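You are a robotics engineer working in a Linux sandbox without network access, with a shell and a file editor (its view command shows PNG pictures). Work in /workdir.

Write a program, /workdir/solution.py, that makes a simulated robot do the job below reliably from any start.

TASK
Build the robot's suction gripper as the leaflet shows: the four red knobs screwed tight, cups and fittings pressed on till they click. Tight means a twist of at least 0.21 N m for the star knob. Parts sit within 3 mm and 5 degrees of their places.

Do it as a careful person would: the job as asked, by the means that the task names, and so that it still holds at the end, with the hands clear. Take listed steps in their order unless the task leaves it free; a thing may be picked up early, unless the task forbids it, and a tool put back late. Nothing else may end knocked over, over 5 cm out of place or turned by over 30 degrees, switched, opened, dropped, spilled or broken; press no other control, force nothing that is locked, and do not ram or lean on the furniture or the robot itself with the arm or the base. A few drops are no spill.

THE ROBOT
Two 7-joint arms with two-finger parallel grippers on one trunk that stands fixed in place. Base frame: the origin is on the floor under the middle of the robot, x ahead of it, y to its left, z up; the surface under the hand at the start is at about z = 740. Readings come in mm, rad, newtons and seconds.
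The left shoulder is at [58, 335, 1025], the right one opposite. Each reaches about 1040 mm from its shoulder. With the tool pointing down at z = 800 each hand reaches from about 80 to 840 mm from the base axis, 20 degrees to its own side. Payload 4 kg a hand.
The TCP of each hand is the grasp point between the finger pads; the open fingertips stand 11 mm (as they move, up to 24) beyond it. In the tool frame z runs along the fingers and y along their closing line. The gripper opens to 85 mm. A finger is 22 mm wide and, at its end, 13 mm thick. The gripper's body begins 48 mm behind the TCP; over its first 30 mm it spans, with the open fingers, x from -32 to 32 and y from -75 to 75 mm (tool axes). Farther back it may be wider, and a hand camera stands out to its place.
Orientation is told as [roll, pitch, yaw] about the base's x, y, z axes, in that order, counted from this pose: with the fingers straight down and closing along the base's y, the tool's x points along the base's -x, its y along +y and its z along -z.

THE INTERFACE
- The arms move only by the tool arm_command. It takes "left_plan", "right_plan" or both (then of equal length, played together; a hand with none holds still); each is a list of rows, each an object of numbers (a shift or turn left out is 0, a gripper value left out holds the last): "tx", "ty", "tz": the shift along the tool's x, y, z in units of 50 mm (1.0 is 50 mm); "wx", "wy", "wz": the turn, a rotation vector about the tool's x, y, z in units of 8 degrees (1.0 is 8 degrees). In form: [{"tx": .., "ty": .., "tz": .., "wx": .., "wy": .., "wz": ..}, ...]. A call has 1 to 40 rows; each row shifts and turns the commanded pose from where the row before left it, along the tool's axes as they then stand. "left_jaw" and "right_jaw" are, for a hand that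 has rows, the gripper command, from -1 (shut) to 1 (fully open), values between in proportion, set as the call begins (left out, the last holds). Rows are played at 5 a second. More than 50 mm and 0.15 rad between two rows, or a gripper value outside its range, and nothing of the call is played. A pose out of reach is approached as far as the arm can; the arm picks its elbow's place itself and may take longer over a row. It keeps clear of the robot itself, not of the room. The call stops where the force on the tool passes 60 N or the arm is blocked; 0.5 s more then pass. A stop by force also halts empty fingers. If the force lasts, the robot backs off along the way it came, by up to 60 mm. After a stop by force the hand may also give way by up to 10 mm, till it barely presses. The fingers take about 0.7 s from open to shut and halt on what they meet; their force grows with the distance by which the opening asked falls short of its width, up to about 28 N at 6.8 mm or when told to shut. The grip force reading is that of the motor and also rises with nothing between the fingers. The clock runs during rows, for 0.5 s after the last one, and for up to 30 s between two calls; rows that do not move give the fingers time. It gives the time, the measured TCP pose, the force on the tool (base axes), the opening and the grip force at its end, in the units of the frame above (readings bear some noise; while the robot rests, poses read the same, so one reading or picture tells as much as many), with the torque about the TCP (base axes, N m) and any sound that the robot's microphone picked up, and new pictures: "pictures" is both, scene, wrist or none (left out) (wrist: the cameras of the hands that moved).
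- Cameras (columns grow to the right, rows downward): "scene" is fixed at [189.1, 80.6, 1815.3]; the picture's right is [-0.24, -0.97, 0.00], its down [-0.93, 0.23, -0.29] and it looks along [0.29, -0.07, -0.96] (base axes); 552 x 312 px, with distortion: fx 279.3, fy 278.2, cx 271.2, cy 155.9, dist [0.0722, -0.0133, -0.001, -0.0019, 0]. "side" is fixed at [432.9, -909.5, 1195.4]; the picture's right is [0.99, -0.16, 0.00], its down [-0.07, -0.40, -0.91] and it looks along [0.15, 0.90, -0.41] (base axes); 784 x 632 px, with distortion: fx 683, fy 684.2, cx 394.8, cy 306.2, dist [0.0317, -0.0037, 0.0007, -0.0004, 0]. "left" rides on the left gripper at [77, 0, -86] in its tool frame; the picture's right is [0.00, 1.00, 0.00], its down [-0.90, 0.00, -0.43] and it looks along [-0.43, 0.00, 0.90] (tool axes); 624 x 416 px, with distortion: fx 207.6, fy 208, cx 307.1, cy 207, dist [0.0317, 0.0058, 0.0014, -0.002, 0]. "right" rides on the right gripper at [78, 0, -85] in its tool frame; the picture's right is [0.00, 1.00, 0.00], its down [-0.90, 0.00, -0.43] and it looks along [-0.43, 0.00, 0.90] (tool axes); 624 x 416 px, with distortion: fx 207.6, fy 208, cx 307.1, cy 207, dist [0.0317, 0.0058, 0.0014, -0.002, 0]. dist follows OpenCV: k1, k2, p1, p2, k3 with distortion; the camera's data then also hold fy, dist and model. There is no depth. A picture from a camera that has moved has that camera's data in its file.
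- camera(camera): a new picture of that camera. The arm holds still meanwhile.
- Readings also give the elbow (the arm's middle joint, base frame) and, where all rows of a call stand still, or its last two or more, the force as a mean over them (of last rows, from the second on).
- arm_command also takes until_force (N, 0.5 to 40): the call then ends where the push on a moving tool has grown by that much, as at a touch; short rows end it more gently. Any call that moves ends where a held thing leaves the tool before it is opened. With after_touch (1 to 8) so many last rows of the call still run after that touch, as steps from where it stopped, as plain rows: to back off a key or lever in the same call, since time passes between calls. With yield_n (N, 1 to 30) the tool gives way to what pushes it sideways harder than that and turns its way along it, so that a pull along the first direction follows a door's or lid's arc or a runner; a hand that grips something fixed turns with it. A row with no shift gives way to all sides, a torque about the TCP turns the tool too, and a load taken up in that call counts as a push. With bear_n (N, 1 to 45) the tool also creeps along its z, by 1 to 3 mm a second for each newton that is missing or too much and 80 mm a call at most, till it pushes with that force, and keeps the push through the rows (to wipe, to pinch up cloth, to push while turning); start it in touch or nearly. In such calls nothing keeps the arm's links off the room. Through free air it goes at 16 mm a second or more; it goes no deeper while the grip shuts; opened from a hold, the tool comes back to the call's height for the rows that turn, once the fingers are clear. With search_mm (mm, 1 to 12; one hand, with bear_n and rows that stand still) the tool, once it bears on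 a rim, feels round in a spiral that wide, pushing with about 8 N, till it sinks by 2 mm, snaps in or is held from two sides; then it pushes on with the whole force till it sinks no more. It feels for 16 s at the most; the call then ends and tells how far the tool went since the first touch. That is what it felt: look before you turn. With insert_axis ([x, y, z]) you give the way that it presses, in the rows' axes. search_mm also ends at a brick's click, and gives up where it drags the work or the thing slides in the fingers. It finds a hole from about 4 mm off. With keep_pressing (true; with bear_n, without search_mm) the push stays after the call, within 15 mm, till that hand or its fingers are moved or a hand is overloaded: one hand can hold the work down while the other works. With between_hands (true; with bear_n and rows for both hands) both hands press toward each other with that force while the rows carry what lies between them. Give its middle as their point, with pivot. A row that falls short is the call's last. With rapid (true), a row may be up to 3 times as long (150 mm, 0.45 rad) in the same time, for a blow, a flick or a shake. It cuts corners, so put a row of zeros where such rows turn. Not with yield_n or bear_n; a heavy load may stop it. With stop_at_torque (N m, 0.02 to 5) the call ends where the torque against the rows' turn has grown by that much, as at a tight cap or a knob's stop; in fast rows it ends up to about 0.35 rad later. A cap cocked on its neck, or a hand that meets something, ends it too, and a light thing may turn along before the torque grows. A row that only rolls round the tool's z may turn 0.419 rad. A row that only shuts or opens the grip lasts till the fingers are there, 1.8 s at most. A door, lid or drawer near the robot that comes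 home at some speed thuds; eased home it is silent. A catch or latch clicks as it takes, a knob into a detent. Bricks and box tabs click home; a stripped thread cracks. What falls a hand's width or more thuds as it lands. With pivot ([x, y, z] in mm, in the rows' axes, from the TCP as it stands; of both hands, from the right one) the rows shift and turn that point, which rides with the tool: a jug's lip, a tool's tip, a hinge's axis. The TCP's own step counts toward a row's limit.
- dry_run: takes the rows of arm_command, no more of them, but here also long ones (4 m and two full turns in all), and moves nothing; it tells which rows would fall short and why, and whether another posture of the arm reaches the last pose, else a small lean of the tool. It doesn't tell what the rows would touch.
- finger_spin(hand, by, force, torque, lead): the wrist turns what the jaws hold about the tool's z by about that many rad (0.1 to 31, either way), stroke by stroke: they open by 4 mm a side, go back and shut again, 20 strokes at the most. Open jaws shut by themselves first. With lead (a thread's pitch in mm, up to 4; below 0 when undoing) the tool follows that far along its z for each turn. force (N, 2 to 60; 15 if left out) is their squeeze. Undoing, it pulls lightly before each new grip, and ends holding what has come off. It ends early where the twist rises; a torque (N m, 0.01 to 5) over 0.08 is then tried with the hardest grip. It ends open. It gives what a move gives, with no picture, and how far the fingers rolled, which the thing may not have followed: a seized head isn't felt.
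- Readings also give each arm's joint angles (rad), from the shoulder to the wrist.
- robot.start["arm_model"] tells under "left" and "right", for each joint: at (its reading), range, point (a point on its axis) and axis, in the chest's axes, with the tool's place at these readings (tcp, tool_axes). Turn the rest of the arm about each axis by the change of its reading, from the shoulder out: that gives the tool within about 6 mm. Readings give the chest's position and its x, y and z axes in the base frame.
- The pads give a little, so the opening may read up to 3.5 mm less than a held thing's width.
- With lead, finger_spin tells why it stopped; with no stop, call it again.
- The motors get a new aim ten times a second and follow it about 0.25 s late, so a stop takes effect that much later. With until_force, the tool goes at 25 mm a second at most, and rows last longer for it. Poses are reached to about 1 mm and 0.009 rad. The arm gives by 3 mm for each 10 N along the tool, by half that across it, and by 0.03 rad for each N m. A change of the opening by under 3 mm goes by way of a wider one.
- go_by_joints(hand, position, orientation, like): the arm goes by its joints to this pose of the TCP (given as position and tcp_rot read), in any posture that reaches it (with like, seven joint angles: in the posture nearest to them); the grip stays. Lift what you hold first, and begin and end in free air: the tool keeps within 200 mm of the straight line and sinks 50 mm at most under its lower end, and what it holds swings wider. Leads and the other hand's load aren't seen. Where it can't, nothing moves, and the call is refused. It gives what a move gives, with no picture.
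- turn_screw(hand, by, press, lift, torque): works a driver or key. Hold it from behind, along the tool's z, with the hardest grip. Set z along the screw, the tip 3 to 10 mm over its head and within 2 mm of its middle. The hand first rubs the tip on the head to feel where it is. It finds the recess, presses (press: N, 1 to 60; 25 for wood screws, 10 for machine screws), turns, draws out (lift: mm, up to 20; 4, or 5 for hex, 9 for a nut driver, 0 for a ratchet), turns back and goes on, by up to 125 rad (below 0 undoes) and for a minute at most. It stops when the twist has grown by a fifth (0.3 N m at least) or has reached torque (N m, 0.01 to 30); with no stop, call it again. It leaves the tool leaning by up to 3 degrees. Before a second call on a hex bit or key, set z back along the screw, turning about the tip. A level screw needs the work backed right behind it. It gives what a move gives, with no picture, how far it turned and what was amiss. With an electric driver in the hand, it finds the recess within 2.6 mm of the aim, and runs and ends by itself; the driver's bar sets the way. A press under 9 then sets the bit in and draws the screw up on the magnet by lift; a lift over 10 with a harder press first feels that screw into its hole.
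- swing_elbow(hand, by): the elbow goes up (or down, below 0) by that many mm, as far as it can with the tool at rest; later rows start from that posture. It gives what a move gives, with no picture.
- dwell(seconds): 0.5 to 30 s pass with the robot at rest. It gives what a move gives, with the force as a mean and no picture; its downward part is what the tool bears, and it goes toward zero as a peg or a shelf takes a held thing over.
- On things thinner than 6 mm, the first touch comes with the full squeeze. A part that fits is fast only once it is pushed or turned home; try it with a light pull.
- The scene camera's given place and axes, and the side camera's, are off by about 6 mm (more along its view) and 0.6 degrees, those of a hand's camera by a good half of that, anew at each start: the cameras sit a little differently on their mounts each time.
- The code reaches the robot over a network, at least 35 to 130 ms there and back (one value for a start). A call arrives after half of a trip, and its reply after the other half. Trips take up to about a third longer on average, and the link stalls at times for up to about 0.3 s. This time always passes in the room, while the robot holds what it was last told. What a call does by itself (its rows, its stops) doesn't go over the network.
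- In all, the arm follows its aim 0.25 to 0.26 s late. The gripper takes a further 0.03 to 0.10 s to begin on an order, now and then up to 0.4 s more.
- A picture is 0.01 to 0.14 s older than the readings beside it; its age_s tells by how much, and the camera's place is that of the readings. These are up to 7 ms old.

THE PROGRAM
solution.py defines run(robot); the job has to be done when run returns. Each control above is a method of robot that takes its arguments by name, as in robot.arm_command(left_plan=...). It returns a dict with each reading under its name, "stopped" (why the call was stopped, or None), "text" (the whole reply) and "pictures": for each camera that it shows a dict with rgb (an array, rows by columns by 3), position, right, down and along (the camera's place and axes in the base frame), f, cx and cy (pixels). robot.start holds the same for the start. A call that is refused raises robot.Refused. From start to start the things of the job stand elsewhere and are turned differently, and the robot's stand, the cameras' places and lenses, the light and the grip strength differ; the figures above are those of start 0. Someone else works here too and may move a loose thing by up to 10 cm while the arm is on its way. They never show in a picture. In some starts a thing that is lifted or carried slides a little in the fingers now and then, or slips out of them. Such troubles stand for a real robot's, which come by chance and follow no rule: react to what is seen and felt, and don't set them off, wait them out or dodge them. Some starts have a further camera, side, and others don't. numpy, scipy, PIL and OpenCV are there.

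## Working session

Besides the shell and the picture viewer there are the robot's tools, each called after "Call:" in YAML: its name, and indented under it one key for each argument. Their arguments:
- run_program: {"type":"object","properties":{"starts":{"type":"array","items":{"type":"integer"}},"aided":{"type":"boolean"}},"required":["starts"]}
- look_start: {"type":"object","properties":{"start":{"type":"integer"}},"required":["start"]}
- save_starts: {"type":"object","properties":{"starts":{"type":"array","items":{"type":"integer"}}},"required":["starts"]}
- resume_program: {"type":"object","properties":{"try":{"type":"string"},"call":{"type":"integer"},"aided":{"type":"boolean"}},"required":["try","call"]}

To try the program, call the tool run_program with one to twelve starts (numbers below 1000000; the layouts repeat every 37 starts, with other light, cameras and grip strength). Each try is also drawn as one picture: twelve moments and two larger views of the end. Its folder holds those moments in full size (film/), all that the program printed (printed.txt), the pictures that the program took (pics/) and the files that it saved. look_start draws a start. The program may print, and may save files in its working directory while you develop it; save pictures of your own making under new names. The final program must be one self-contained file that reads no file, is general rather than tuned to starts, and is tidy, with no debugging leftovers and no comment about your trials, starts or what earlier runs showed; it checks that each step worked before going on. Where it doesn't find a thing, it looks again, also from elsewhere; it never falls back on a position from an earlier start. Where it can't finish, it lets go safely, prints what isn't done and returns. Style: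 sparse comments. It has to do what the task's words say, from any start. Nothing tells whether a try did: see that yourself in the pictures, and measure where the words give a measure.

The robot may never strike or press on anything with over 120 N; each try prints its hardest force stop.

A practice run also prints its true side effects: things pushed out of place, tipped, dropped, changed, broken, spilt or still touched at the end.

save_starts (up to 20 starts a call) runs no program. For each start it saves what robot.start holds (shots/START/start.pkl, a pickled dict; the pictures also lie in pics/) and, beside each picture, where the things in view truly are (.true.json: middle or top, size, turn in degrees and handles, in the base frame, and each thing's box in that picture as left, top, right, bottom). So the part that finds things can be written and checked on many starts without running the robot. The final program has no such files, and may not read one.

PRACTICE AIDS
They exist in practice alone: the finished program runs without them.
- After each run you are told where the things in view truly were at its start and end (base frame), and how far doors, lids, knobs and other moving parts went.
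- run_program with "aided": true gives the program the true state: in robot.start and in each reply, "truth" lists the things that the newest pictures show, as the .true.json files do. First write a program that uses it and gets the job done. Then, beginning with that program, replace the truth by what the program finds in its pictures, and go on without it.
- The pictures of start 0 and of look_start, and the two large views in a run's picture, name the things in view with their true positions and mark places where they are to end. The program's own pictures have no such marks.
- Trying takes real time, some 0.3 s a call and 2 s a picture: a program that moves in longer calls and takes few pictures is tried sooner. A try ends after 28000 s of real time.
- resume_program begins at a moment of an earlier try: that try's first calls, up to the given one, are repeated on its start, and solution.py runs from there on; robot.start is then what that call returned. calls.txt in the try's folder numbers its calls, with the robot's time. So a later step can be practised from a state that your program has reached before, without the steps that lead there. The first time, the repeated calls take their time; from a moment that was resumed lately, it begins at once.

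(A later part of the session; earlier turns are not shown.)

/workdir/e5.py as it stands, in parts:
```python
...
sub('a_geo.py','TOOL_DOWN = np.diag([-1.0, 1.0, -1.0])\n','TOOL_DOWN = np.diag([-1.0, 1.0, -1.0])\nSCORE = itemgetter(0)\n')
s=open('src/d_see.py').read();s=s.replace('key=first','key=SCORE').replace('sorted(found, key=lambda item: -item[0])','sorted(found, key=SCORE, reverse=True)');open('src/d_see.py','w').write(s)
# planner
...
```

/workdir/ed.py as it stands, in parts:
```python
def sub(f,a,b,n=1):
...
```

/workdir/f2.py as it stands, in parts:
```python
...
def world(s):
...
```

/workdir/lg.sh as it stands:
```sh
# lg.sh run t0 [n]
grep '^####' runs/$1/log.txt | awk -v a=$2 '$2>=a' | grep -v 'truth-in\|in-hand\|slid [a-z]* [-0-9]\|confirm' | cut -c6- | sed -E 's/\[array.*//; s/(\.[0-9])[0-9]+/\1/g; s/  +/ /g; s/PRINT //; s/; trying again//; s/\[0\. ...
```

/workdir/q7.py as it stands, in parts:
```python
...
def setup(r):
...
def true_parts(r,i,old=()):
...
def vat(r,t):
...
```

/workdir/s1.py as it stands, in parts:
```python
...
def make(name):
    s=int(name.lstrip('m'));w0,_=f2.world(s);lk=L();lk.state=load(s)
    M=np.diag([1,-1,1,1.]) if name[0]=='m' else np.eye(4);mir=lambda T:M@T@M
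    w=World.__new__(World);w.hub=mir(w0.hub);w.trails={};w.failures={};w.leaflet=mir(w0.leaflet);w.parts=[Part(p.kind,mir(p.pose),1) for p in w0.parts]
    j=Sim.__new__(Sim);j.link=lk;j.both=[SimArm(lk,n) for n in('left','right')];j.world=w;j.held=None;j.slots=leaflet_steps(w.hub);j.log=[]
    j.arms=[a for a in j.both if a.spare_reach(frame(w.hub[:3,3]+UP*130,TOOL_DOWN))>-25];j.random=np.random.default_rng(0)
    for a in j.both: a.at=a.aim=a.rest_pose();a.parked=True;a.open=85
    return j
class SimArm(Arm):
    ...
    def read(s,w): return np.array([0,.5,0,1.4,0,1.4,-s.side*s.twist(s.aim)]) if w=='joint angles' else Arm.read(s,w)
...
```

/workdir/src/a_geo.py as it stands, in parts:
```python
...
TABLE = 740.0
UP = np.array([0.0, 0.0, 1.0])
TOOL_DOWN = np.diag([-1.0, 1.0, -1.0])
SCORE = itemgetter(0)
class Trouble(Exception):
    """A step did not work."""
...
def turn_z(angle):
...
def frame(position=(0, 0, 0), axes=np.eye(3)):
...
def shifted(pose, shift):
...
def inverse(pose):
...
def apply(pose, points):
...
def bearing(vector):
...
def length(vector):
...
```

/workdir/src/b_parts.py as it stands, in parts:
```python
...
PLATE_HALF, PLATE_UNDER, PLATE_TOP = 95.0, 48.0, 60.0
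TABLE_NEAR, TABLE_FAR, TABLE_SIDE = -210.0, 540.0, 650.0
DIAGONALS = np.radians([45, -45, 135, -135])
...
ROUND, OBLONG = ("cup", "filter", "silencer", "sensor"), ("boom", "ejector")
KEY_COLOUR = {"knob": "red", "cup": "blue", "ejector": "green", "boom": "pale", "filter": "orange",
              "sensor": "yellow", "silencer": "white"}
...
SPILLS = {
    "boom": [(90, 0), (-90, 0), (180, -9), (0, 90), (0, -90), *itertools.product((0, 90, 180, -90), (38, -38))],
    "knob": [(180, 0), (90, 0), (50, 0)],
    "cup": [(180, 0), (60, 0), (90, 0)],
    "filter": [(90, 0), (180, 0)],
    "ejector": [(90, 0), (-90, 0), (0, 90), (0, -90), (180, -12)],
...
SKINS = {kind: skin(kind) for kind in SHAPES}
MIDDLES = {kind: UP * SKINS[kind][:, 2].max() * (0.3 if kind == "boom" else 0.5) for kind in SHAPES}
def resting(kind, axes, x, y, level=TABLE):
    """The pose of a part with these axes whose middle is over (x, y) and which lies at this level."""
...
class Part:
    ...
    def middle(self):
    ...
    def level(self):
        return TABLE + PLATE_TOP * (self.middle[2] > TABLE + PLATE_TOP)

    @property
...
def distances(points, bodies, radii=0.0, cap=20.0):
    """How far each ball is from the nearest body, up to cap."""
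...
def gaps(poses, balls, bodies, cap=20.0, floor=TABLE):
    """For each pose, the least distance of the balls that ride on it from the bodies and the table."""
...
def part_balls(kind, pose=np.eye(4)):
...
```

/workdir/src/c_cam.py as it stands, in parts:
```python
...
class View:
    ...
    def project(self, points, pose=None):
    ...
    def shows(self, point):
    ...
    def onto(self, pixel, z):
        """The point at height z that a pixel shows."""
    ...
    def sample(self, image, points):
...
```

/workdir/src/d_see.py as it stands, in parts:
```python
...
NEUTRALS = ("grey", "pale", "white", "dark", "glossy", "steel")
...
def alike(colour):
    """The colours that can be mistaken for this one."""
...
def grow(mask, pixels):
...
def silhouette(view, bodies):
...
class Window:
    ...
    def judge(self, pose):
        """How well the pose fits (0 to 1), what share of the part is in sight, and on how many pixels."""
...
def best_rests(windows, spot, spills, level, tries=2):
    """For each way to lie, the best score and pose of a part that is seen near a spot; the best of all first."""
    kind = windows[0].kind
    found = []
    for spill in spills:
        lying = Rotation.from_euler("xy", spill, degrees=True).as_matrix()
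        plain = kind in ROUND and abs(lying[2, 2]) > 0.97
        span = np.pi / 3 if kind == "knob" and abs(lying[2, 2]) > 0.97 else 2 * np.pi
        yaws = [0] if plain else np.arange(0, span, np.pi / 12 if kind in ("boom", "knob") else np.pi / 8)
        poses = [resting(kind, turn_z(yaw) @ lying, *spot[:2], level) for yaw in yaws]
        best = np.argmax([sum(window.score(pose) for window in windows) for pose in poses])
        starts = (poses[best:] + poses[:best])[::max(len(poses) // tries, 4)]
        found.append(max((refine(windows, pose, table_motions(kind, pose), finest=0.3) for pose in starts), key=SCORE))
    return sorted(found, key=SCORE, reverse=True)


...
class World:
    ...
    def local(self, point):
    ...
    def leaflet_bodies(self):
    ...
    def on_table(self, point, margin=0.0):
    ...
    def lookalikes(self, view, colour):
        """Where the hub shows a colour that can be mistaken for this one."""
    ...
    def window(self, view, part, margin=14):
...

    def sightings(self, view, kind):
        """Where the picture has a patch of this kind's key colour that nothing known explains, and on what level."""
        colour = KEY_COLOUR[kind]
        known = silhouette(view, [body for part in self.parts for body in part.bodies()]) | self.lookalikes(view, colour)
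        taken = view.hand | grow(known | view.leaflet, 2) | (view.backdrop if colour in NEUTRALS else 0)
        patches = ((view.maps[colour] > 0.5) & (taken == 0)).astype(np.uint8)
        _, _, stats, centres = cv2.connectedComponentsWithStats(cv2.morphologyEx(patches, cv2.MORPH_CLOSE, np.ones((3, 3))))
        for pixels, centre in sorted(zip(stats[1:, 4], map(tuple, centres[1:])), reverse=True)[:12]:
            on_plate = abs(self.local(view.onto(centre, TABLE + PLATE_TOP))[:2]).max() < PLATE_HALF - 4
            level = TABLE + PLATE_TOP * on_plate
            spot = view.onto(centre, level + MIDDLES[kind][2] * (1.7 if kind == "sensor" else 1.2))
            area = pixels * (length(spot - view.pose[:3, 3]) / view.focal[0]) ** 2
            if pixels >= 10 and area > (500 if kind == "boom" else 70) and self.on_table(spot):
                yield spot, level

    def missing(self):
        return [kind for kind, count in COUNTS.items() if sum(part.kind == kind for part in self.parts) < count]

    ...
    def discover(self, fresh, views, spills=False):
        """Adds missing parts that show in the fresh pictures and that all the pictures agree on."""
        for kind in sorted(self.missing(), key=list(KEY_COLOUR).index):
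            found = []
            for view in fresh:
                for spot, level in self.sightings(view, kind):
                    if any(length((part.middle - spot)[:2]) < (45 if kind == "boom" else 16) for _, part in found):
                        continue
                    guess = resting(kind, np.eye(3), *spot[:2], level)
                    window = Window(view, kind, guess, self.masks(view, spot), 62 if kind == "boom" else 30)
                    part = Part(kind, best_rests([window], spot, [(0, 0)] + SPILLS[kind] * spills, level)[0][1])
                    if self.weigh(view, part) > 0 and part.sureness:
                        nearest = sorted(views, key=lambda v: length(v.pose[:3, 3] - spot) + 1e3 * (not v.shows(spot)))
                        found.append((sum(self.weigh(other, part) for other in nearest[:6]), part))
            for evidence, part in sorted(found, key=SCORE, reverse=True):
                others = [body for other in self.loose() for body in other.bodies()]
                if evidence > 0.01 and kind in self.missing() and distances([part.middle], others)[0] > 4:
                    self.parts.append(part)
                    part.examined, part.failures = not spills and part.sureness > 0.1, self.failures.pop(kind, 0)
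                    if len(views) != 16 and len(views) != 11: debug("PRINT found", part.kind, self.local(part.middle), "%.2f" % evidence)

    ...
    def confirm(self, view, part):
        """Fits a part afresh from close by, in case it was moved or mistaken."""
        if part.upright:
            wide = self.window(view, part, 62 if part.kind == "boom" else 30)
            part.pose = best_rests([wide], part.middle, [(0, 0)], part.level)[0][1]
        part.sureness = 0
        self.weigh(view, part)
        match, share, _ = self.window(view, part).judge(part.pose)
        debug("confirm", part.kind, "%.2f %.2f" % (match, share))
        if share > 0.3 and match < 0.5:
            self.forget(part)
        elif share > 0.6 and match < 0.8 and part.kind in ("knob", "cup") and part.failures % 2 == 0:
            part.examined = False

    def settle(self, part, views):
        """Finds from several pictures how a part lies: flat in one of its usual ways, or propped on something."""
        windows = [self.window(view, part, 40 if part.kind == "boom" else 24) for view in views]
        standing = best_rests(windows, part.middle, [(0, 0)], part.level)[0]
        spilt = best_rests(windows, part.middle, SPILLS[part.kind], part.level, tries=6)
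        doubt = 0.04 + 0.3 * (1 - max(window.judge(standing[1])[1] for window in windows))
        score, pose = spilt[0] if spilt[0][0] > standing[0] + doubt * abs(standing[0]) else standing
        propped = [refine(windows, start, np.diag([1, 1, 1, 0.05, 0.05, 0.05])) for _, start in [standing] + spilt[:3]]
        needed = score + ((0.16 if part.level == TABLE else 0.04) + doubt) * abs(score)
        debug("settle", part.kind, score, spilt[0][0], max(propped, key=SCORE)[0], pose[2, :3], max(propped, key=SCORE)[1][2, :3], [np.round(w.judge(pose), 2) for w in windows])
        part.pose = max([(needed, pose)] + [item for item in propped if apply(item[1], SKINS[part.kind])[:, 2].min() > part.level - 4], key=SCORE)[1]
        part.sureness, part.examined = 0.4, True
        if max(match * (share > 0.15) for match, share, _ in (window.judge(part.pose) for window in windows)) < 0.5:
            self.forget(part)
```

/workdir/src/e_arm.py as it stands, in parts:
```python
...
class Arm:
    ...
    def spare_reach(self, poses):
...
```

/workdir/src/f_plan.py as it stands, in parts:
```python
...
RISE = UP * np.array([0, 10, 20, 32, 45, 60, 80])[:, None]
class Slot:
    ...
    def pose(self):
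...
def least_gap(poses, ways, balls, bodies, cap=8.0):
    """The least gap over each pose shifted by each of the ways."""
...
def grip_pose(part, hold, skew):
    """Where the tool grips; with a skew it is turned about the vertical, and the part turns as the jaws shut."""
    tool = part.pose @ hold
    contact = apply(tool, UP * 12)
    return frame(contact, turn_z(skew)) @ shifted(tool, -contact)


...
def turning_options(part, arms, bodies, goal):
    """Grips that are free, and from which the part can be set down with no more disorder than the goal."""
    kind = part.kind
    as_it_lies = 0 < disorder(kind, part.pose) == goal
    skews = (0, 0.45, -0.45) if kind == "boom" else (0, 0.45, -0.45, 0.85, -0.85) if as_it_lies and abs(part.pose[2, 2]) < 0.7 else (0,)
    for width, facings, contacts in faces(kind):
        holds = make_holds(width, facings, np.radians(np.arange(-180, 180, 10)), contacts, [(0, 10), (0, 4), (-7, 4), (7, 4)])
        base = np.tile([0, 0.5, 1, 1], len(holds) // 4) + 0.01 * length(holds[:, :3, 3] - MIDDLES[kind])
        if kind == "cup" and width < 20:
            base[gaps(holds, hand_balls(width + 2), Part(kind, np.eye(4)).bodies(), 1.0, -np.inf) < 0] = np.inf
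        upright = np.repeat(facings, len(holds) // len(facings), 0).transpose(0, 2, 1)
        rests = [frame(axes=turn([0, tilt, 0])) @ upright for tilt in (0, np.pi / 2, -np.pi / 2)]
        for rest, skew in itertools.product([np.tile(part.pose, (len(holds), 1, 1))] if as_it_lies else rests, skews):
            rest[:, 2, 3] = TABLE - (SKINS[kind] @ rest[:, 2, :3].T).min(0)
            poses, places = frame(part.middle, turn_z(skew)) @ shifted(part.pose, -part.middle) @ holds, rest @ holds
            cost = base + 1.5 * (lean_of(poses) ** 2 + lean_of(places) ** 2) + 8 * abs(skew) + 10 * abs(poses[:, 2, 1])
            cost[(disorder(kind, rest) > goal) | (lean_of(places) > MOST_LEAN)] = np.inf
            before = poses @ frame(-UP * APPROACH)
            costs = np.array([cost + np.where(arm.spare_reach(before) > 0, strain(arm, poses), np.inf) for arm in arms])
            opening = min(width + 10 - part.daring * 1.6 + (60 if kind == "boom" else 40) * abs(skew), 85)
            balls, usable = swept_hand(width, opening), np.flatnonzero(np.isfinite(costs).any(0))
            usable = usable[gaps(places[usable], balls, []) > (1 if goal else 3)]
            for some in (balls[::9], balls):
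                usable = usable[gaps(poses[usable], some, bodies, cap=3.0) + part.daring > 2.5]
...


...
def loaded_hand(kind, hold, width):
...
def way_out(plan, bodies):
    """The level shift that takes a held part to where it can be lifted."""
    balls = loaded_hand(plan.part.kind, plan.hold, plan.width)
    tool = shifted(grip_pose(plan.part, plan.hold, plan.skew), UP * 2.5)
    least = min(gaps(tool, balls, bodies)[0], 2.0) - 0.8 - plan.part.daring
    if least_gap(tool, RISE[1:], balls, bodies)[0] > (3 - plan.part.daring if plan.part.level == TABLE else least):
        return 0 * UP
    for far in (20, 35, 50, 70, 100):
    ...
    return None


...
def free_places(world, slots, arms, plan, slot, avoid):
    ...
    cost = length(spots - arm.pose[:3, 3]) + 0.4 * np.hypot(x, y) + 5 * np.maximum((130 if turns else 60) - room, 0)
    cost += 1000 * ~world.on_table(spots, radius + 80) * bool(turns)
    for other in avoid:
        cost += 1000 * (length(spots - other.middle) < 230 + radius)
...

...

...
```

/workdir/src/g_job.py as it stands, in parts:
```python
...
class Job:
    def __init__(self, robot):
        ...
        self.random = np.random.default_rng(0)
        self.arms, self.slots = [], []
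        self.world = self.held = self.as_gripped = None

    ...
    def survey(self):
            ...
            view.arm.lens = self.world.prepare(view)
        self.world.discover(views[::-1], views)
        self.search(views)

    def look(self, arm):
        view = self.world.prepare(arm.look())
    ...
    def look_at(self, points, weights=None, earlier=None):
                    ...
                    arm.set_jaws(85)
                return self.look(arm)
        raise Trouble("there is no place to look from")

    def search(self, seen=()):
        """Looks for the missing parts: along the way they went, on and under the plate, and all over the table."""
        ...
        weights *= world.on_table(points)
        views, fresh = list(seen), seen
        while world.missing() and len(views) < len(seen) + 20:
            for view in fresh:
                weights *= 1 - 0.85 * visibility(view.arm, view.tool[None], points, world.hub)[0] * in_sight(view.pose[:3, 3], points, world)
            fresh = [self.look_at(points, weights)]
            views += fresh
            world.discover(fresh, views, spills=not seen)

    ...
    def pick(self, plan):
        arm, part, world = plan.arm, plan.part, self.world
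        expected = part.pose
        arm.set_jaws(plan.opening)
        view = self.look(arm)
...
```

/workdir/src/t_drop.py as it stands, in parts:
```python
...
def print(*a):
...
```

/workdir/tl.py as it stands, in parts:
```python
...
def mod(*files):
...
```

View /workdir/v/a.png

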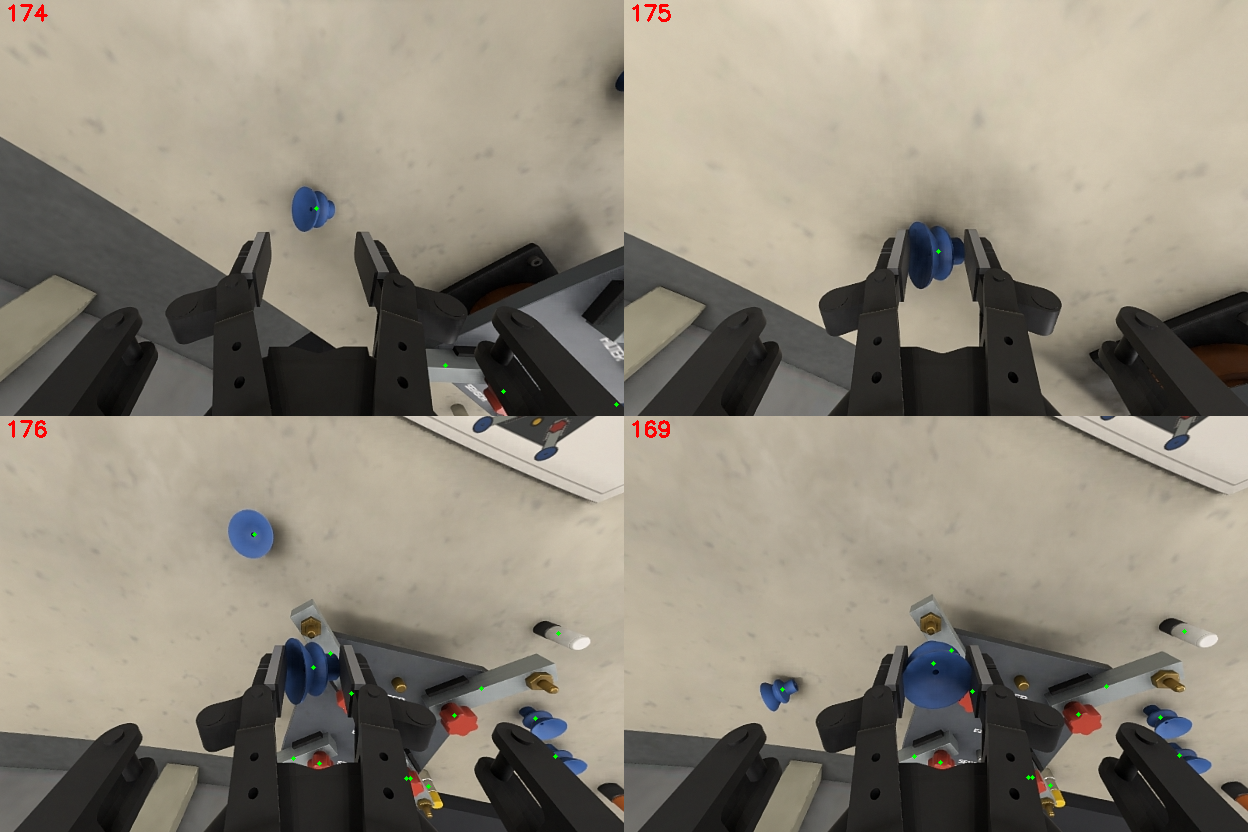

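```bash
cd /workdir; sh lg.sh 024_start107 100 75
```

```text
122 > knob [-75.5 104.3 10.] blocked 1
130 pick knob right cost 1.5 lean 20 [19.3 5.1 0.]
153 > boom [-97.9 286.1 9.4] blocked 0
160 pick boom right cost 1.7 lean 0 
181 touch [1.5 -0.1 -0.0] [0.8 -1.9 3.4]
186 mounted boom 0.8 0.6
186 > boom [341.1 -274.3 9.4] blocked 0
190 pick boom right cost 3.2 lean 11 
192 forget boom [341.1 -274.3 9.4]
192 boom is not as it was.
197 found boom [364.4 -184.4 9.4] 0.3
210 settle boom 3773.1 2877.0 3795.2 [0. 0. 1.] [-0.0 0.0 1.] 
210 > boom [364.5 -184.2 9.4] blocked 1
210 boom cannot be got at.
238 settle boom 4770.3 3478.9 4842.8 [0. 0. 1.] [0.0 -0.0 1.] 
238 > boom [364.3 -184.1 9.4] blocked 1
238 boom cannot be got at.
255 settle boom 3135.9 2605.3 3153.5 [0. 0. 1.] [-0.0 -0.0 1.] 
255 > boom [364.9 -183.4 9.4] blocked 1
255 boom cannot be got at.
276 settle boom 7148.2 5205.6 7180.3 [0. 0. 1.] [-0. 0.0 1.] 
276 > boom [54.5 323.3 9.4] blocked 0
291 pick boom right cost 3.3 lean 11 
304 DROP boom [86.6 -50.4 134.5]
308 forget boom [56.1 321.9 9.4]
308 boom slipped out of the fingers.
314 forget knob [158.8 10.7 10.]
314 found boom [178.2 -94.9 9.4] 0.1
484 settle boom 6330.7 4130.1 6386.7 [0. 0. 1.] [-0.0 0.0 1.] 
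484 > boom [176.7 -95.2 9.4] blocked 0
497 pick boom right cost 1.0 lean 0 
520 touch [-0.2 0.2 0.] [-1.8 -0.2 -0.3]
525 mounted boom 0.8 0.6
525 DROP boom ok 218
525 > boom [-48.0 453.8 9.4] blocked 0
531 pick boom right cost 9.8 lean 34 
546 DROP boom [-73.7 152.2 115.0]
550 forget boom [-48.3 455.9 9.4]
550 boom slipped out of the fingers.
558 forget knob [21.2 151.0 10.]
558 found boom [4.3 137.0 42.9] 0.1
570 found knob [85.1 126.2 10.] 0.1
704 settle boom 5278.4 5278.4 5513.6 [0.6 0.7 0.] [0.5 0.8 -0.0] 
726 settle knob 1462.4 1413.3 1484.9 [0. 0. 1.] [-0.0 -0. 1.] 
726 > boom [3.6 137.1 42.5] blocked 2
735 pick boom right cost 0.7 lean 22 
747 boom was not gripped.
760 settle boom 4058.6 4058.6 4172.2 [-0.6 0. -0.7] [-0.5 -0.0 -0.8] 
760 > boom [3.0 137.4 42.9] blocked 2
777 pick boom right cost 0.8 lean 22 
813 settle boom 1293.8 1293.8 1312.6 [-1. 0. 0.] [-1. -0. -0.0] 
813 > boom [-12.2 301.8 55.] blocked 2
834 pick boom right cost 7.0 lean 50 
867 forget knob [-161.1 175.6 10.]
873 settle boom 6550.8 4385.0 6665.2 [0. 0. 1.] [-0.0 -0.0 1.] 
893 found knob [-160.7 175.7 10.] 0.4
1049 settle knob 1941.6 1895.8 2004.5 [0. 0. 1.] [0.0 -0.0 1.] 
1049 > knob [85.5 126.9 10.] blocked 1
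1058 pick knob right cost 1.6 lean 20 [14.1 14.1 0.]
1093 settle knob 2227.4 2133.1 2244.6 [0. 0. 1.] [0.0 0. 1.] 
1093 > boom [13.9 275.3 9.4] blocked 0
1102 pick boom right cost 2.0 lean 0 
1126 touch [0.2 0.3 0.2] [0.8 -0.5 -0.1]
1132 mounted boom 0.8 0.5
1132 DROP boom ok 583
1132 > boom [364.2 -183.7 9.4] blocked 1
1132 boom cannot be got at.
1152 settle boom 6363.0 4362.1 6457.6 [0. 0. 1.] [-0. -0.0 1.] 
1152 > boom [364.3 -184.4 9.4] blocked 1
1152 boom cannot be got at.
1190 settle boom 5115.3 3272.7 5156.7 [0. 0. 1.] [-0. -0.0 1.] 
1190 > boom [364.0 -183.7 9.4] blocked 1
1190 boom cannot be got at.
1219 settle boom 3424.5 2395.9 3533.7 [0. 0. 1.] [-0. -0.1 0.9] 
1219 > boom [364.8 -184.1 9.4] blocked 1
```

View /workdir/runs/024_start107/film.png

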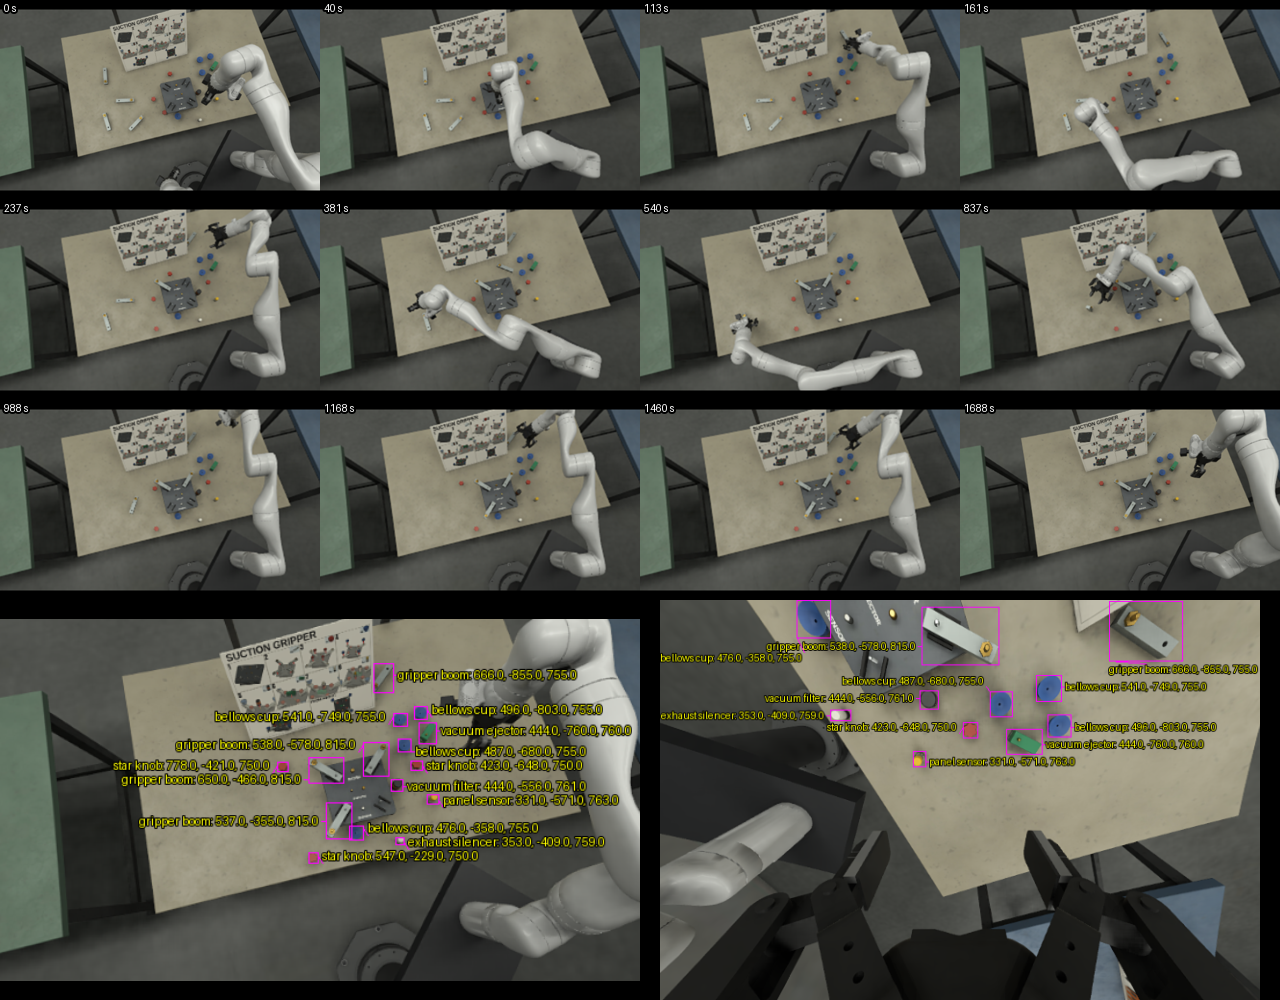

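```bash
cd /workdir; cat > q28.py <<'EOF'
from q7 import *
import tl
G=tl.mod('a_geo.py','b_parts.py','c_cam.py','d_see.py','e_arm.py','f_plan.py','g_job.py')
r='024_start107';V,w=setup(r);i=vat(r,1152);P=true_parts(r,i);w.parts=P
b=min((p for p in P if p.kind=='boom'),key=lambda p:length(p.middle[:2]-[666,-855]))
print('leaflet',w.local(w.leaflet[:3,3]),np.degrees(bearing((inverse(w.hub)@w.leaflet)[:3,0])))
print('boom in leaflet',apply(inverse(w.leaflet),b.middle),np.degrees(bearing((inverse(w.leaflet)@b.pose)[:3,0])))
out=[]
for k in (i-1,i):
    v=V[k];im=v.rgb[:,:,::-1].copy()
    for so,pl in w.leaflet_bodies():
        C=apply(pl,so.corners)
        for a in range(4):
            for p,q in ((C[a],C[(a+1)%4]),(C[4+a],C[4+(a+1)%4]),(C[a],C[a+4])):
                L=np.linspace(p,q,30);L=L[[v.shows(x) for x in L]]
                if len(L)>1: cv2.polylines(im,[v.project(L).astype(np.int32)],False,(0,255,0),1)
    out.append(im)
cv2.imwrite('v/a.png',np.hstack(out))
EOF
python q28.py; cat p1.py | head -30; cat tl.py
```

```text
leaflet [254.  74.   0.] 3.4999999999999982
boom in leaflet [  94.5 -265.7    8.8] 128.21517360223433
from tl import *
globals().update(mod('a_geo.py','b_parts.py','c_cam.py','d_see.py'))
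np.set_printoptions(suppress=True,precision=1,linewidth=200)
def getviews(r):
    mounts=pickle.load(open(f'runs/{r}/mounts.pkl','rb'));arms={};V=[]
    for f in sorted(glob.glob(f'runs/{r}/v[0-9]*.pkl')):
        d=pickle.load(open(f,'rb'));a=arms.setdefault(d['arm'],FakeArm(d,mounts[d['arm']]));a.pose=d['tool'];a.opening=d['opening']
        V.append(View(d['pic'],a))
    return V,arms
def report(w,s):
    T=truth(s);used=set()
    for p in w.parts:
        c=[(length(p.middle[:2]-t['centre'][:2]),i) for i,t in enumerate(T) if p.kind in t['name']];d,i=min(c)
        dy=np.degrees(bearing(p.pose[:3,0]))-T[i]['yaw'];m=60 if p.kind=='knob' else 360;dy=(dy+m/2)%m-m/2
        if d<20: used.add(i)
        if 1 or d>2.5 or (p.kind not in ROUND and abs(dy)>6) or not p.upright: print('  ',p.kind,w.local(p.middle),'err %.1f yaw %.0f sure %.2f'%(d,0 if p.kind in ROUND else dy,p.sureness),p.upright)
    print(s,len(w.parts),'missing',[(t['name'],w.local(t['centre'])) for i,t in enumerate(T) if i not in used])
def overlay(v,w):
    im=v.rgb[:,:,::-1].copy();im[v.hand>0]+=np.array([40,0,0],np.uint8)
    im=cv2.resize(im,None,fx=2,fy=2,interpolation=cv2.INTER_CUBIC)
    for so,pl in w.bodies():
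        P=apply(pl,so.corners)
        if apply(inverse(v.pose),P)[:,2].min()<20: continue
        cv2.polylines(im,[cv2.convexHull(((v.project(P)*2+.5)*16).astype(np.int32))],True,(0,255,0),1,cv2.LINE_AA,4)
    return im
if __name__=='__main__':
  for r in sys.argv[1:]:
    V,arms=getviews(r);w=World(pickle.load(open(f'runs/{r}/hub.pkl','rb')));t0=time.time()
    for a in arms.values(): w.tints[a]=table_tint([v for v in V if v.arm is a],w.hub)
    for v in V: w.prepare(v)
import pickle,glob,json,sys,time
import numpy as np,cv2
def mod(*files):
    import builtins;builtins.debug=lambda *a:None
    g={}
    for f in files: exec(compile(open('/workdir/src/'+f).read(),f,'exec'),g)
    return g
from lib import truth,load
HUB=pickle.load(open('/workdir/hubs_true.pkl','rb'))
class FakeArm:
    def __init__(s,d,mount=None): s.pose=d['tool'];s.opening=d['opening'];s.mount=d['mount'] if mount is None else mount;s.name=d['arm'];s.given_mount=d['given']
```

View /workdir/v/a.png

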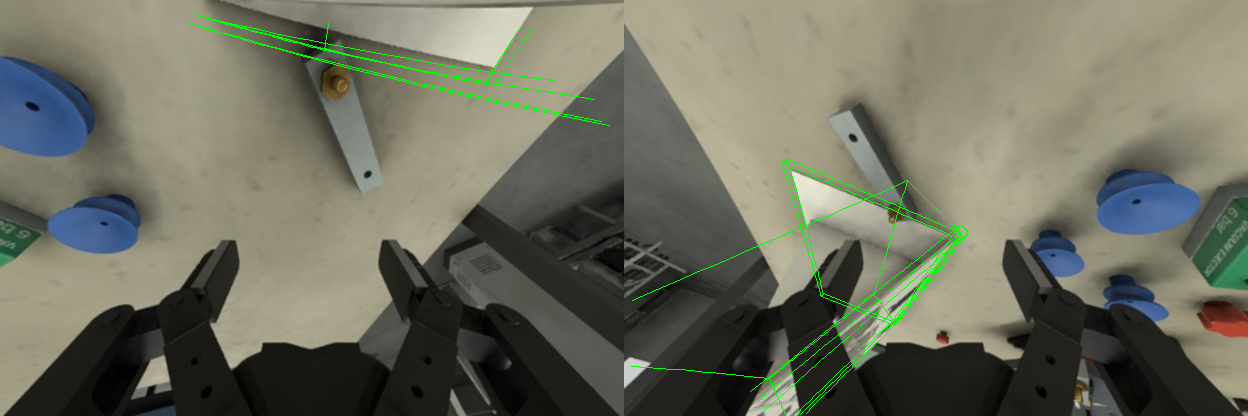

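```bash
cd /workdir; for r in runs/019_* runs/02[0-4]_*; do grep '^####' $r/log.txt | awk -v r=${r#runs/} '/PRINT DROP [a-z]+ \[/{d=$2} / pick /{n++; tp=$2} /slipped out/{ if($2-d>12) s=s " OUT(" $5 "," $2 ",+" $2-tp ")"} /slid in/{s=s " slid(" $5 ")"} /not as it was/{s=s " moved(" $5 ")"} END{print r, n, s}'; done | cut -c1-200
```

```text
019_start11 6 
019_start17 9  slid(boom) slid(boom) slid(boom)
019_start2 6 
019_start22 59 
019_start33 3 
019_start35 1 
020_start16 6 
020_start21 10  OUT(cup,338,+15)
020_start22 6 
020_start29 2 
020_start35 3 
020_start4 7 
021_start38 39 
021_start44 23  OUT(knob,803,+14)
021_start49 20  OUT(filter,1185,+14) OUT(filter,1225,+17)
021_start58 21 
021_start62 22 
021_start64 30 
021_start70 19 
021_start72 16 
022_start74 15  moved(silencer) moved(silencer) moved(silencer) moved(boom) moved(boom)
022_start77 16  moved(silencer) moved(silencer)
022_start79 6 
022_start80 19  moved(ejector)
022_start83 17 
022_start87 14 
022_start92 23  moved(silencer) moved(boom) moved(boom) moved(ejector)
022_start94 30  moved(silencer) moved(silencer) moved(silencer) moved(silencer) moved(silencer) moved(silencer) moved(silencer)
023_start101 36  OUT(knob,869,+12) OUT(cup,1297,+15) moved(cup) moved(cup) moved(cup) OUT(ejector,1599,+13)
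023_start107 37  moved(boom) OUT(silencer,2137,+14) moved(silencer)
023_start109 63  moved(boom) moved(boom) moved(boom)
023_start112 46  moved(boom) moved(boom) moved(boom) moved(boom) OUT(boom,844,+12) slid(filter) slid(ejector) OUT(ejector,2767,+23)
023_start113 44  OUT(boom,320,+13) moved(cup) moved(cup) moved(cup) moved(cup) moved(cup) moved(ejector) moved(ejector) moved(ejector) moved(ejector)
023_start118 23 
023_start132 32 
023_start136 26 
024_start101 29 
024_start107 12  moved(boom)
024_start109 40  slid(knob) moved(cup) slid(cup) slid(cup) slid(cup) slid(cup) slid(cup)
024_start112 42  OUT(boom,449,+14) moved(boom) moved(boom) OUT(cup,1928,+25) OUT(cup,1970,+16) slid(cup) OUT(cup,2862,+16)
024_start113 43  OUT(boom,277,+14) OUT(boom,467,+14) OUT(cup,1585,+14) slid(silencer) OUT(sensor,1887,+12) moved(sensor) OUT(sensor,2125,+13)
024_start118 35  moved(boom) slid(cup) slid(cup) OUT(cup,2449,+21) slid(cup) slid(cup)
024_start136 30  moved(cup)
024_start140 27 
```

```bash
cd /workdir; cat > q29.py <<'EOF'
# ratio spilt/standing in the close look before a grip
from q7 import *
import collections
R=collections.defaultdict(list)
for r in sys.argv[1:]:
    V,w=setup(r);n=0
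    for l in open(f'runs/{r}/log.txt'):
        f=l.split()
        if l[0].isdigit() and "'pictures'" in l: n=int(f[-1][1:])
        if l.startswith('####') and f[2]=='confirm':
            k=f[3];v=V[n];P=true_parts(r,n);tip=apply(v.tool,UP*75)
            c=[p for p in P if p.kind==k]
            if not c: continue
            p=min(c,key=lambda p:length(p.middle-tip))
            if length(p.middle-tip)>50 or p.mounted: continue
            w.parts=P;p.pose=resting(k,turn_z(bearing(p.pose[:3,0])),*p.middle[:2])
            wide=w.window(v,p,62 if k=='boom' else 30);t0=time.time()
            a=best_rests([wide],p.middle,[(0,0)],TABLE)[0];b=best_rests([wide],p.middle,SPILLS[k],TABLE)[0]
            R[k,p.tilt>15].append('%d:%d'%(100*wide.judge(a[1])[0],100*(b[0]-a[0])/abs(a[0])))
for k in sorted(R): print(k,' '.join(R[k]))
EOF
time python q29.py 024_start112 024_start113 024_start140 024_start101
```

```text
/workdir/q29.py:19: RuntimeWarning: divide by zero encountered in scalar divide
  R[k,p.tilt>15].append('%d:%d'%(100*wide.judge(a[1])[0],100*(b[0]-a[0])/abs(a[0])))
Traceback (most recent call last):
  File "/workdir/q29.py", line 19, in <module>
    R[k,p.tilt>15].append('%d:%d'%(100*wide.judge(a[1])[0],100*(b[0]-a[0])/abs(a[0])))
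                          ~~~~~~~^~~~~~~~~~~~~~~~~~~~~~~~~~~~~~~~~~~~~~~~~~~~~~~~~~~~
OverflowError: cannot convert float infinity to integer

real	1m16.978s
user	1m14.009s
sys	0m2.943s
```

```bash
cd /workdir; sed -i 's|/abs(a\[0\])))|/(abs(a[0])+1)))|' q29.py; (python q29.py 024_start112 024_start113 > o1.txt 2>&1 &); python q29.py 024_start140 024_start101 024_start109; sleep 20; cat o1.txt
```

```text
('boom', False) 86:-29 89:-18 87:-29 90:-23 87:-31 86:-28 87:-28 89:-17 88:-29 87:-26 88:-32 87:-30 88:-31 88:-30 88:-16 91:-24 90:-21
('boom', True) 65:121 40:579
('cup', False) 97:-6 97:-6 97:-7 98:-6 97:-6 97:-4 96:-5 97:-6 97:-7 97:-7 97:-7 97:-6 97:-6 97:-6 97:-7 97:-7 97:-6 97:-7 97:-7 97:-6 97:-7 97:-6 97:-7 96:-4 97:-7
('cup', True) 0:2 69:57 72:50 74:42 85:12 89:10 92:6 69:61 92:6 76:38 76:22
('ejector', False) 90:-40 89:-45 83:-28 91:-46
('filter', False) 76:-7 71:-7 71:6
('knob', False) 94:-1 95:-2 95:-3 94:0 95:-3 96:-3 95:-3 95:-3 95:-3 95:-1 95:-3 96:-3 95:-3 91:0 95:-1 96:-2 96:0 96:-3
('knob', True) 77:27 89:6 88:6
('sensor', False) 0:0 78:-34 91:-14 91:-42 91:-30
('sensor', True) 0:158
('silencer', False) 77:-56 78:-66 73:-80
('silencer', True) 44:537
('boom', False) 86:-32 86:-28 86:-33 90:-24 87:-31 90:-24 85:-32 90:-23 87:-30 91:-19 90:-21 88:-28 90:-21 83:-13 89:-21 89:-21 89:-20
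('boom', True) 63:117 29:259
('cup', False) 96:-3 97:-6 97:-5 97:-6 97:-6 97:-5 97:-6 97:-6 97:-6 97:-6 96:-6 97:-6 97:-6 97:-6 97:-6
('cup', True) 83:17 81:22 81:16 68:69 92:5 76:24 79:24 82:12 87:10
('ejector', False) 91:-38 91:-32
('filter', False) 69:-6 75:-15
('knob', False) 95:-3 96:0 96:-3 95:-3 95:-3 95:-2 95:-3 96:-3 96:-4 95:-3 96:0 90:1 96:-2 96:-3 95:-1 96:-3 96:-3 95:-3
('knob', True) 77:29 92:3 90:2 90:5
('sensor', False) 93:-38 90:-30 89:-31 90:-30 91:-30
('sensor', True) 0:27818 56:268 27:147 0:40290 65:82
('silencer', False) 82:-38 75:-60 76:-59
```

```bash
cd /workdir; rm -rf src_bak2; cp -r src src_bak2; cat > e6.py <<'EOF'
from ed import sub
sub('b_parts.py','''        return TABLE + PLATE_TOP * (self.middle[2] > TABLE + PLATE_TOP)
''','''        """The height of what it lies on: the table, the plate or something on the plate."""
        lowest = apply(self.pose, SKINS[self.kind])[:, 2].min()
        return lowest if lowest > PLATE_LEVEL + 8 else PLATE_LEVEL if self.middle[2] > PLATE_LEVEL else TABLE
''')
sub('b_parts.py','''TABLE_NEAR, TABLE_FAR''','''PLATE_LEVEL = TABLE + PLATE_TOP
TABLE_NEAR, TABLE_FAR''')
s=open('src/d_see.py').read()
a=s.index('    def sightings(');b=s.index('    def missing(')
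s=s[:a]+'''    def unexplained(self, view, kind):
        """Where the picture has this kind's key colour and nothing known accounts for it."""
        colour = KEY_COLOUR[kind]
        bodies = [body for part in self.parts for body in part.bodies()
                  if not part.mounted or colour in NEUTRALS or body[0].colour in alike(colour)]
        known = grow(silhouette(view, bodies) | self.lookalikes(view, colour) | view.leaflet, 2)
        taken = view.hand | known | (view.backdrop if colour in NEUTRALS else 0)
        return cv2.morphologyEx(((view.maps[colour] > 0.5) & (taken == 0)).astype(np.uint8), cv2.MORPH_CLOSE, np.ones((3, 3)))

    def sightings(self, view, kind, patches):
        """The spots that a picture's patches may show, with their levels; other pictures tell of ones high on the hub."""
        height, eye = MIDDLES[kind][2] * (1.7 if kind == "sensor" else 1.2), view.pose[:3, 3]
        perches = PLATE_LEVEL + np.arange(10, 55, 4.0)
        _, _, stats, centres = cv2.connectedComponentsWithStats(patches[view])
        for pixels, centre in sorted(zip(stats[1:, 4], map(tuple, centres[1:])), reverse=True)[:12]:
            levels = [PLATE_LEVEL if abs(self.local(view.onto(centre, PLATE_LEVEL))[:2]).max() < PLATE_HALF - 4 else TABLE]
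            ray = np.array([view.onto(centre, level + height) for level in perches])
            votes = (length(self.local(ray)[:, :2]) < 175) * sum(
                other.sample(mask, ray[None])[0] for other, mask in patches.items() if length(other.pose[:3, 3] - eye) > 90)
            if votes.any() and any(part.mounted for part in self.parts):
                levels.append(perches[votes == votes.max()].mean())
            for level in levels:
                spot = view.onto(centre, level + height)
                area = pixels * (length(spot - eye) / view.focal[0]) ** 2
                if pixels >= 10 and area > (500 if kind == "boom" else 70) and self.on_table(spot):
                    yield spot, level

'''+s[b:]
open('src/d_see.py','w').write(s)
sub('d_see.py','''            found = []
            for view in fresh:
                for spot, level in self.sightings(view, kind):
                    if any(length((part.middle - spot)[:2]) < (45''','''            found, patches = [], {view: self.unexplained(view, kind) for view in views}
            for view in fresh:
                for spot, level in self.sightings(view, kind, patches):
                    if any(length(part.middle - spot) < (45''')
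sub('d_see.py','''        if part.upright:
            wide = self.window(view, part, 62 if part.kind == "boom" else 30)
            part.pose = best_rests([wide], part.middle, [(0, 0)], part.level)[0][1]
''','''        if part.upright:
            wide = self.window(view, part, 62 if part.kind == "boom" else 30)
            score, part.pose = best_rests([wide], part.middle, [(0, 0)], part.level)[0]
            if part.kind not in OBLONG and part.failures % 2 == 0:
                part.examined = best_rests([wide], part.middle, SPILLS[part.kind], part.level)[0][0] < 1.02 * score
''')
sub('d_see.py','''        elif share > 0.6 and match < 0.8 and part.kind in ("knob", "cup") and part.failures % 2 == 0:
            part.examined = False
''','')
sub('d_see.py','''        part.pose = max([(needed, pose)] + [item for item in propped if apply(item[1], SKINS[part.kind])[:, 2].min() > part.level - 4], key=SCORE)[1]
''','''        ground = min(part.level, PLATE_LEVEL) - 4
        propped = [item for item in propped if apply(item[1], SKINS[part.kind])[:, 2].min() > ground]
        part.pose = max([(needed, pose)] + propped, key=SCORE)[1]
''')
for f in ('c_cam.py','d_see.py','g_job.py','f_plan.py'):
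    s=open('src/'+f).read().replace('TABLE + PLATE_TOP','PLATE_LEVEL');open('src/'+f,'w').write(s)
sub('f_plan.py','''    contact = apply(tool, UP * 12)
    return frame(contact, turn_z(skew)) @ shifted(tool, -contact)
''','''    turned = frame(axes=turn_z(skew)) @ tool
    turned[..., 3] += (tool - turned) @ [0, 0, 12, 1]
    return turned
''')
sub('f_plan.py','''    skews = (0, 0.45, -0.45) if kind == "boom" else (0, 0.45, -0.45, 0.85, -0.85) if as_it_lies and abs(part.pose[2, 2]) < 0.7 else (0,)
''','''    skews = (0, 0.45, -0.45, 0.85, -0.85) if kind == "boom" or as_it_lies and abs(part.pose[2, 2]) < 0.7 else (0,)
''')
sub('f_plan.py','frame(part.middle, turn_z(skew)) @ shifted(part.pose, -part.middle) @ holds, rest','grip_pose(part, holds, skew), rest')
sub('f_plan.py','''    balls = loaded_hand(plan.part.kind, plan.hold, plan.width)
    tool = shifted(grip_pose(plan.part, plan.hold, plan.skew), UP * 2.5)
    least = min(gaps(tool, balls, bodies)[0], 2.0) - 0.8 - plan.part.daring
    if least_gap(tool, RISE[1:], balls, bodies)[0] > (3 - plan.part.daring if plan.part.level == TABLE else least):
''','''    part = plan.part
    tools = [shifted(grip_pose(part, plan.hold, plan.skew * share), UP * 2.5) for share in (0, 0.5, 1)]
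    swing = gaps(tools, part_balls(part.kind, inverse(plan.hold)), bodies, cap=0.0)
    if swing.min() < swing[0] - 3 - part.daring:
        return None
    tool, balls = tools[-1], loaded_hand(part.kind, plan.hold, plan.width)
    least = min(gaps(tool, balls, bodies)[0], 2.0) - 0.8 - part.daring
    if least_gap(tool, RISE[1:], balls, bodies)[0] > (3 - part.daring if part.level == TABLE else least):
''')
sub('f_plan.py','''    cost += 1000 * ~world.on_table(spots, radius + 80) * bool(turns)
''','''    cost += 1000 * ~world.on_table(spots, radius + 80) * bool(turns) - 2 * distances(spots, world.leaflet_bodies(), cap=130.0 + radius)
    above = np.array([frame(spot, TOOL_DOWN) for spot in spots])
    cost -= 2 * np.minimum(np.max([other.spare_reach(above) for other in arms], 0), 40)
''')
sub('g_job.py','''        self.arms, self.slots = [], []
''','''        self.arms, self.slots, self.views = [], [], []
''')
sub('g_job.py','''        self.world.discover(views[::-1], views)
        self.search(views)
''','''        self.world.discover(views[::-1], views)
        self.views = views
        self.search(views)
''')
sub('g_job.py','''                return self.look(arm)
        raise Trouble("there is no place to look from")''','''                self.views = self.views[-23:] + [self.look(arm)]
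                return self.views[-1]
        raise Trouble("there is no place to look from")''')
sub('g_job.py','''        views, fresh = list(seen), seen
        while world.missing() and len(views) < len(seen) + 20:
''','''        fresh = seen
        for _ in range(20):
            if not world.missing():
                break
''')
sub('g_job.py','''            views += fresh
            world.discover(fresh, views, spills=not seen)''','''            world.discover(fresh, self.views, spills=not seen)''')
sub('g_job.py','''        expected = part.pose
''','''        expected, self.views = part.pose, []
''')
sub('d_see.py','if len(views) != 16 and len(views) != 11: debug','if len(fresh) == 1: debug')
EOF
python e6.py; sh mk.sh; sed -i "s/j.slots=leaflet_steps(w.hub);j.log=\[\]/j.slots=leaflet_steps(w.hub);j.log=[];j.views=[]/" s1.py
cat > q30.py <<'EOF'
# q30.py run,t0,t1,kind : replay the search views between two times with that part unknown
from q7 import *
import builtins
for a in sys.argv[1:]:
    r,t0,t1,k=a.split(',');V,w=setup(r);i0,i1=vat(r,float(t0))+1,vat(r,float(t1))
    T={}
    for i in range(i0,i1+1):
        for p in true_parts(r,i): T[(p.kind,*(p.middle/8).round())]=p
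    P=[]
    for p in T.values():
        if not any(q.kind==p.kind and length(q.middle-p.middle)<12 for q in P): P.append(p)
    lost=max((p for p in P if p.kind==k),key=lambda p:p.middle[2]);w.parts=[p for p in P if p is not lost]
    w.missing=lambda:[k]*(not any(p not in P for p in w.parts))
    print(a,'true',w.local(lost.middle),lost.tilt);views=[]
    for i in range(i0,i1):
        views.append(V[i]);t=time.time();w.discover(views[-1:],views[-24:],True)
        new=[p for p in w.parts if p not in P]
        if new:
            p=new[0];print('  ',i,'found',w.local(p.middle),'%.0f'%p.level,'%.1fs'%(time.time()-t))
            if length(p.middle-lost.middle)<15:
                vs=sorted([V[j] for j in range(i0,i1)],key=lambda v:length(v.pose[:3,3]-p.middle)+1e3*(not v.shows(p.middle)))[:2]
                w.settle(p,vs);print('   settled',w.local(p.middle),p.pose[2,:3],p in w.parts);break
            w.parts.remove(p)
EOF
python q30.py 024_start112,2112,2200,cup 024_start118,2063,2200,cup; sh lg.sh 024_start109 1900 40
```

```text
024_start112,2112,2200,cup true [-106.2  107.    97. ] 0
   201 found [-76.7 282.2  15.2] 740 0.2s
   205 found [-107.6  117.    91.2] 816 0.6s
   settled [-105.5  106.6   96.5] [ 0.  -0.1  1. ] True
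024_start118,2063,2200,cup true [106.9 106.3  97. ] 0
   188 found [130.3 102.4  93. ] 818 0.9s
   192 found [107.3 108.6  99. ] 824 1.6s
   settled [107.3 108.   97.8] [-0.  0.  1.] True
1900 found cup [81.2 -77.1 75.2] 0.3
1907 forget cup [81.2 -77.1 75.2]
2087 > cup [90.5 -249.9 15.] blocked 0
2094 pick cup right cost 0.0 lean 0 
2108 cup slid in the fingers.
2131 settle cup 3572.3 3276.8 3645.9 [0. 0. 1.] [0.0 0.5 -0.8] 
2131 > cup [-9.7 -249.9 15.] blocked 0
2137 pick cup right cost 0.0 lean 0 
2150 cup slid in the fingers.
2177 settle cup 3209.8 3209.8 3217.1 [0. 0.8 0.5] [0.0 0.8 0.5] 
2177 > cup [37.4 -249.5 15.2] blocked 1
2183 pick cup right cost 1.2 lean 20 
2218 settle cup 3853.8 3096.3 3865.7 [0. 0. 1.] [0.0 0. 1.] 
2218 > cup [140.8 -199.0 15.] blocked 0
2224 pick cup right cost 0.0 lean 0 
2237 cup slid in the fingers.
2240 arm was stopped on its way.
2262 settle cup 4053.7 3372.5 4074.0 [0. 0. 1.] [-0.0 0.0 1.] 
2262 > cup [40.2 -251.3 15.] blocked 0
2267 pick cup right cost 0.0 lean 0 
2281 cup slid in the fingers.
2307 settle cup 3614.1 3614.1 3633.1 [0. 0.8 0.5] [0.0 0.8 0.4] 
2307 > cup [32.5 -253.4 15.2] blocked 1
2313 pick cup right cost 1.5 lean 10 
2348 settle cup 3576.5 3046.2 3592.1 [0. 0. 1.] [-0.0 -0.0 1.] 
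2348 > cup [145.1 -204.4 15.] blocked 0
2352 pick cup right cost 0.0 lean 0 
2371 touch [4.1 -20.3 33.] [-0.5 -2.9 -0.6]
2383 press [3.5 -36.7 17.4] []
2384 cup did not click.
2405 settle cup 3398.1 2661.1 3404.2 [0. 0. 1.] [-0.0 -0.0 1.] 
2405 > cup [39.7 -251.5 15.] blocked 0
2411 pick cup right cost 0.0 lean 0 
2431 touch [0.0 -0.0 28.1] [-0.2 -0.7 0.4]
2437 press [4.0 1.9 22.6] []
2438 cup did not click.
2469 settle cup 3210.9 3210.9 3215.6 [0. 0.8 0.5] [0.0 0.8 0.5] 
2469 > cup [167.9 -202.6 15.] blocked 0
2476 pick cup right cost 0.0 lean 0 
2489 cup slid in the fingers.
```

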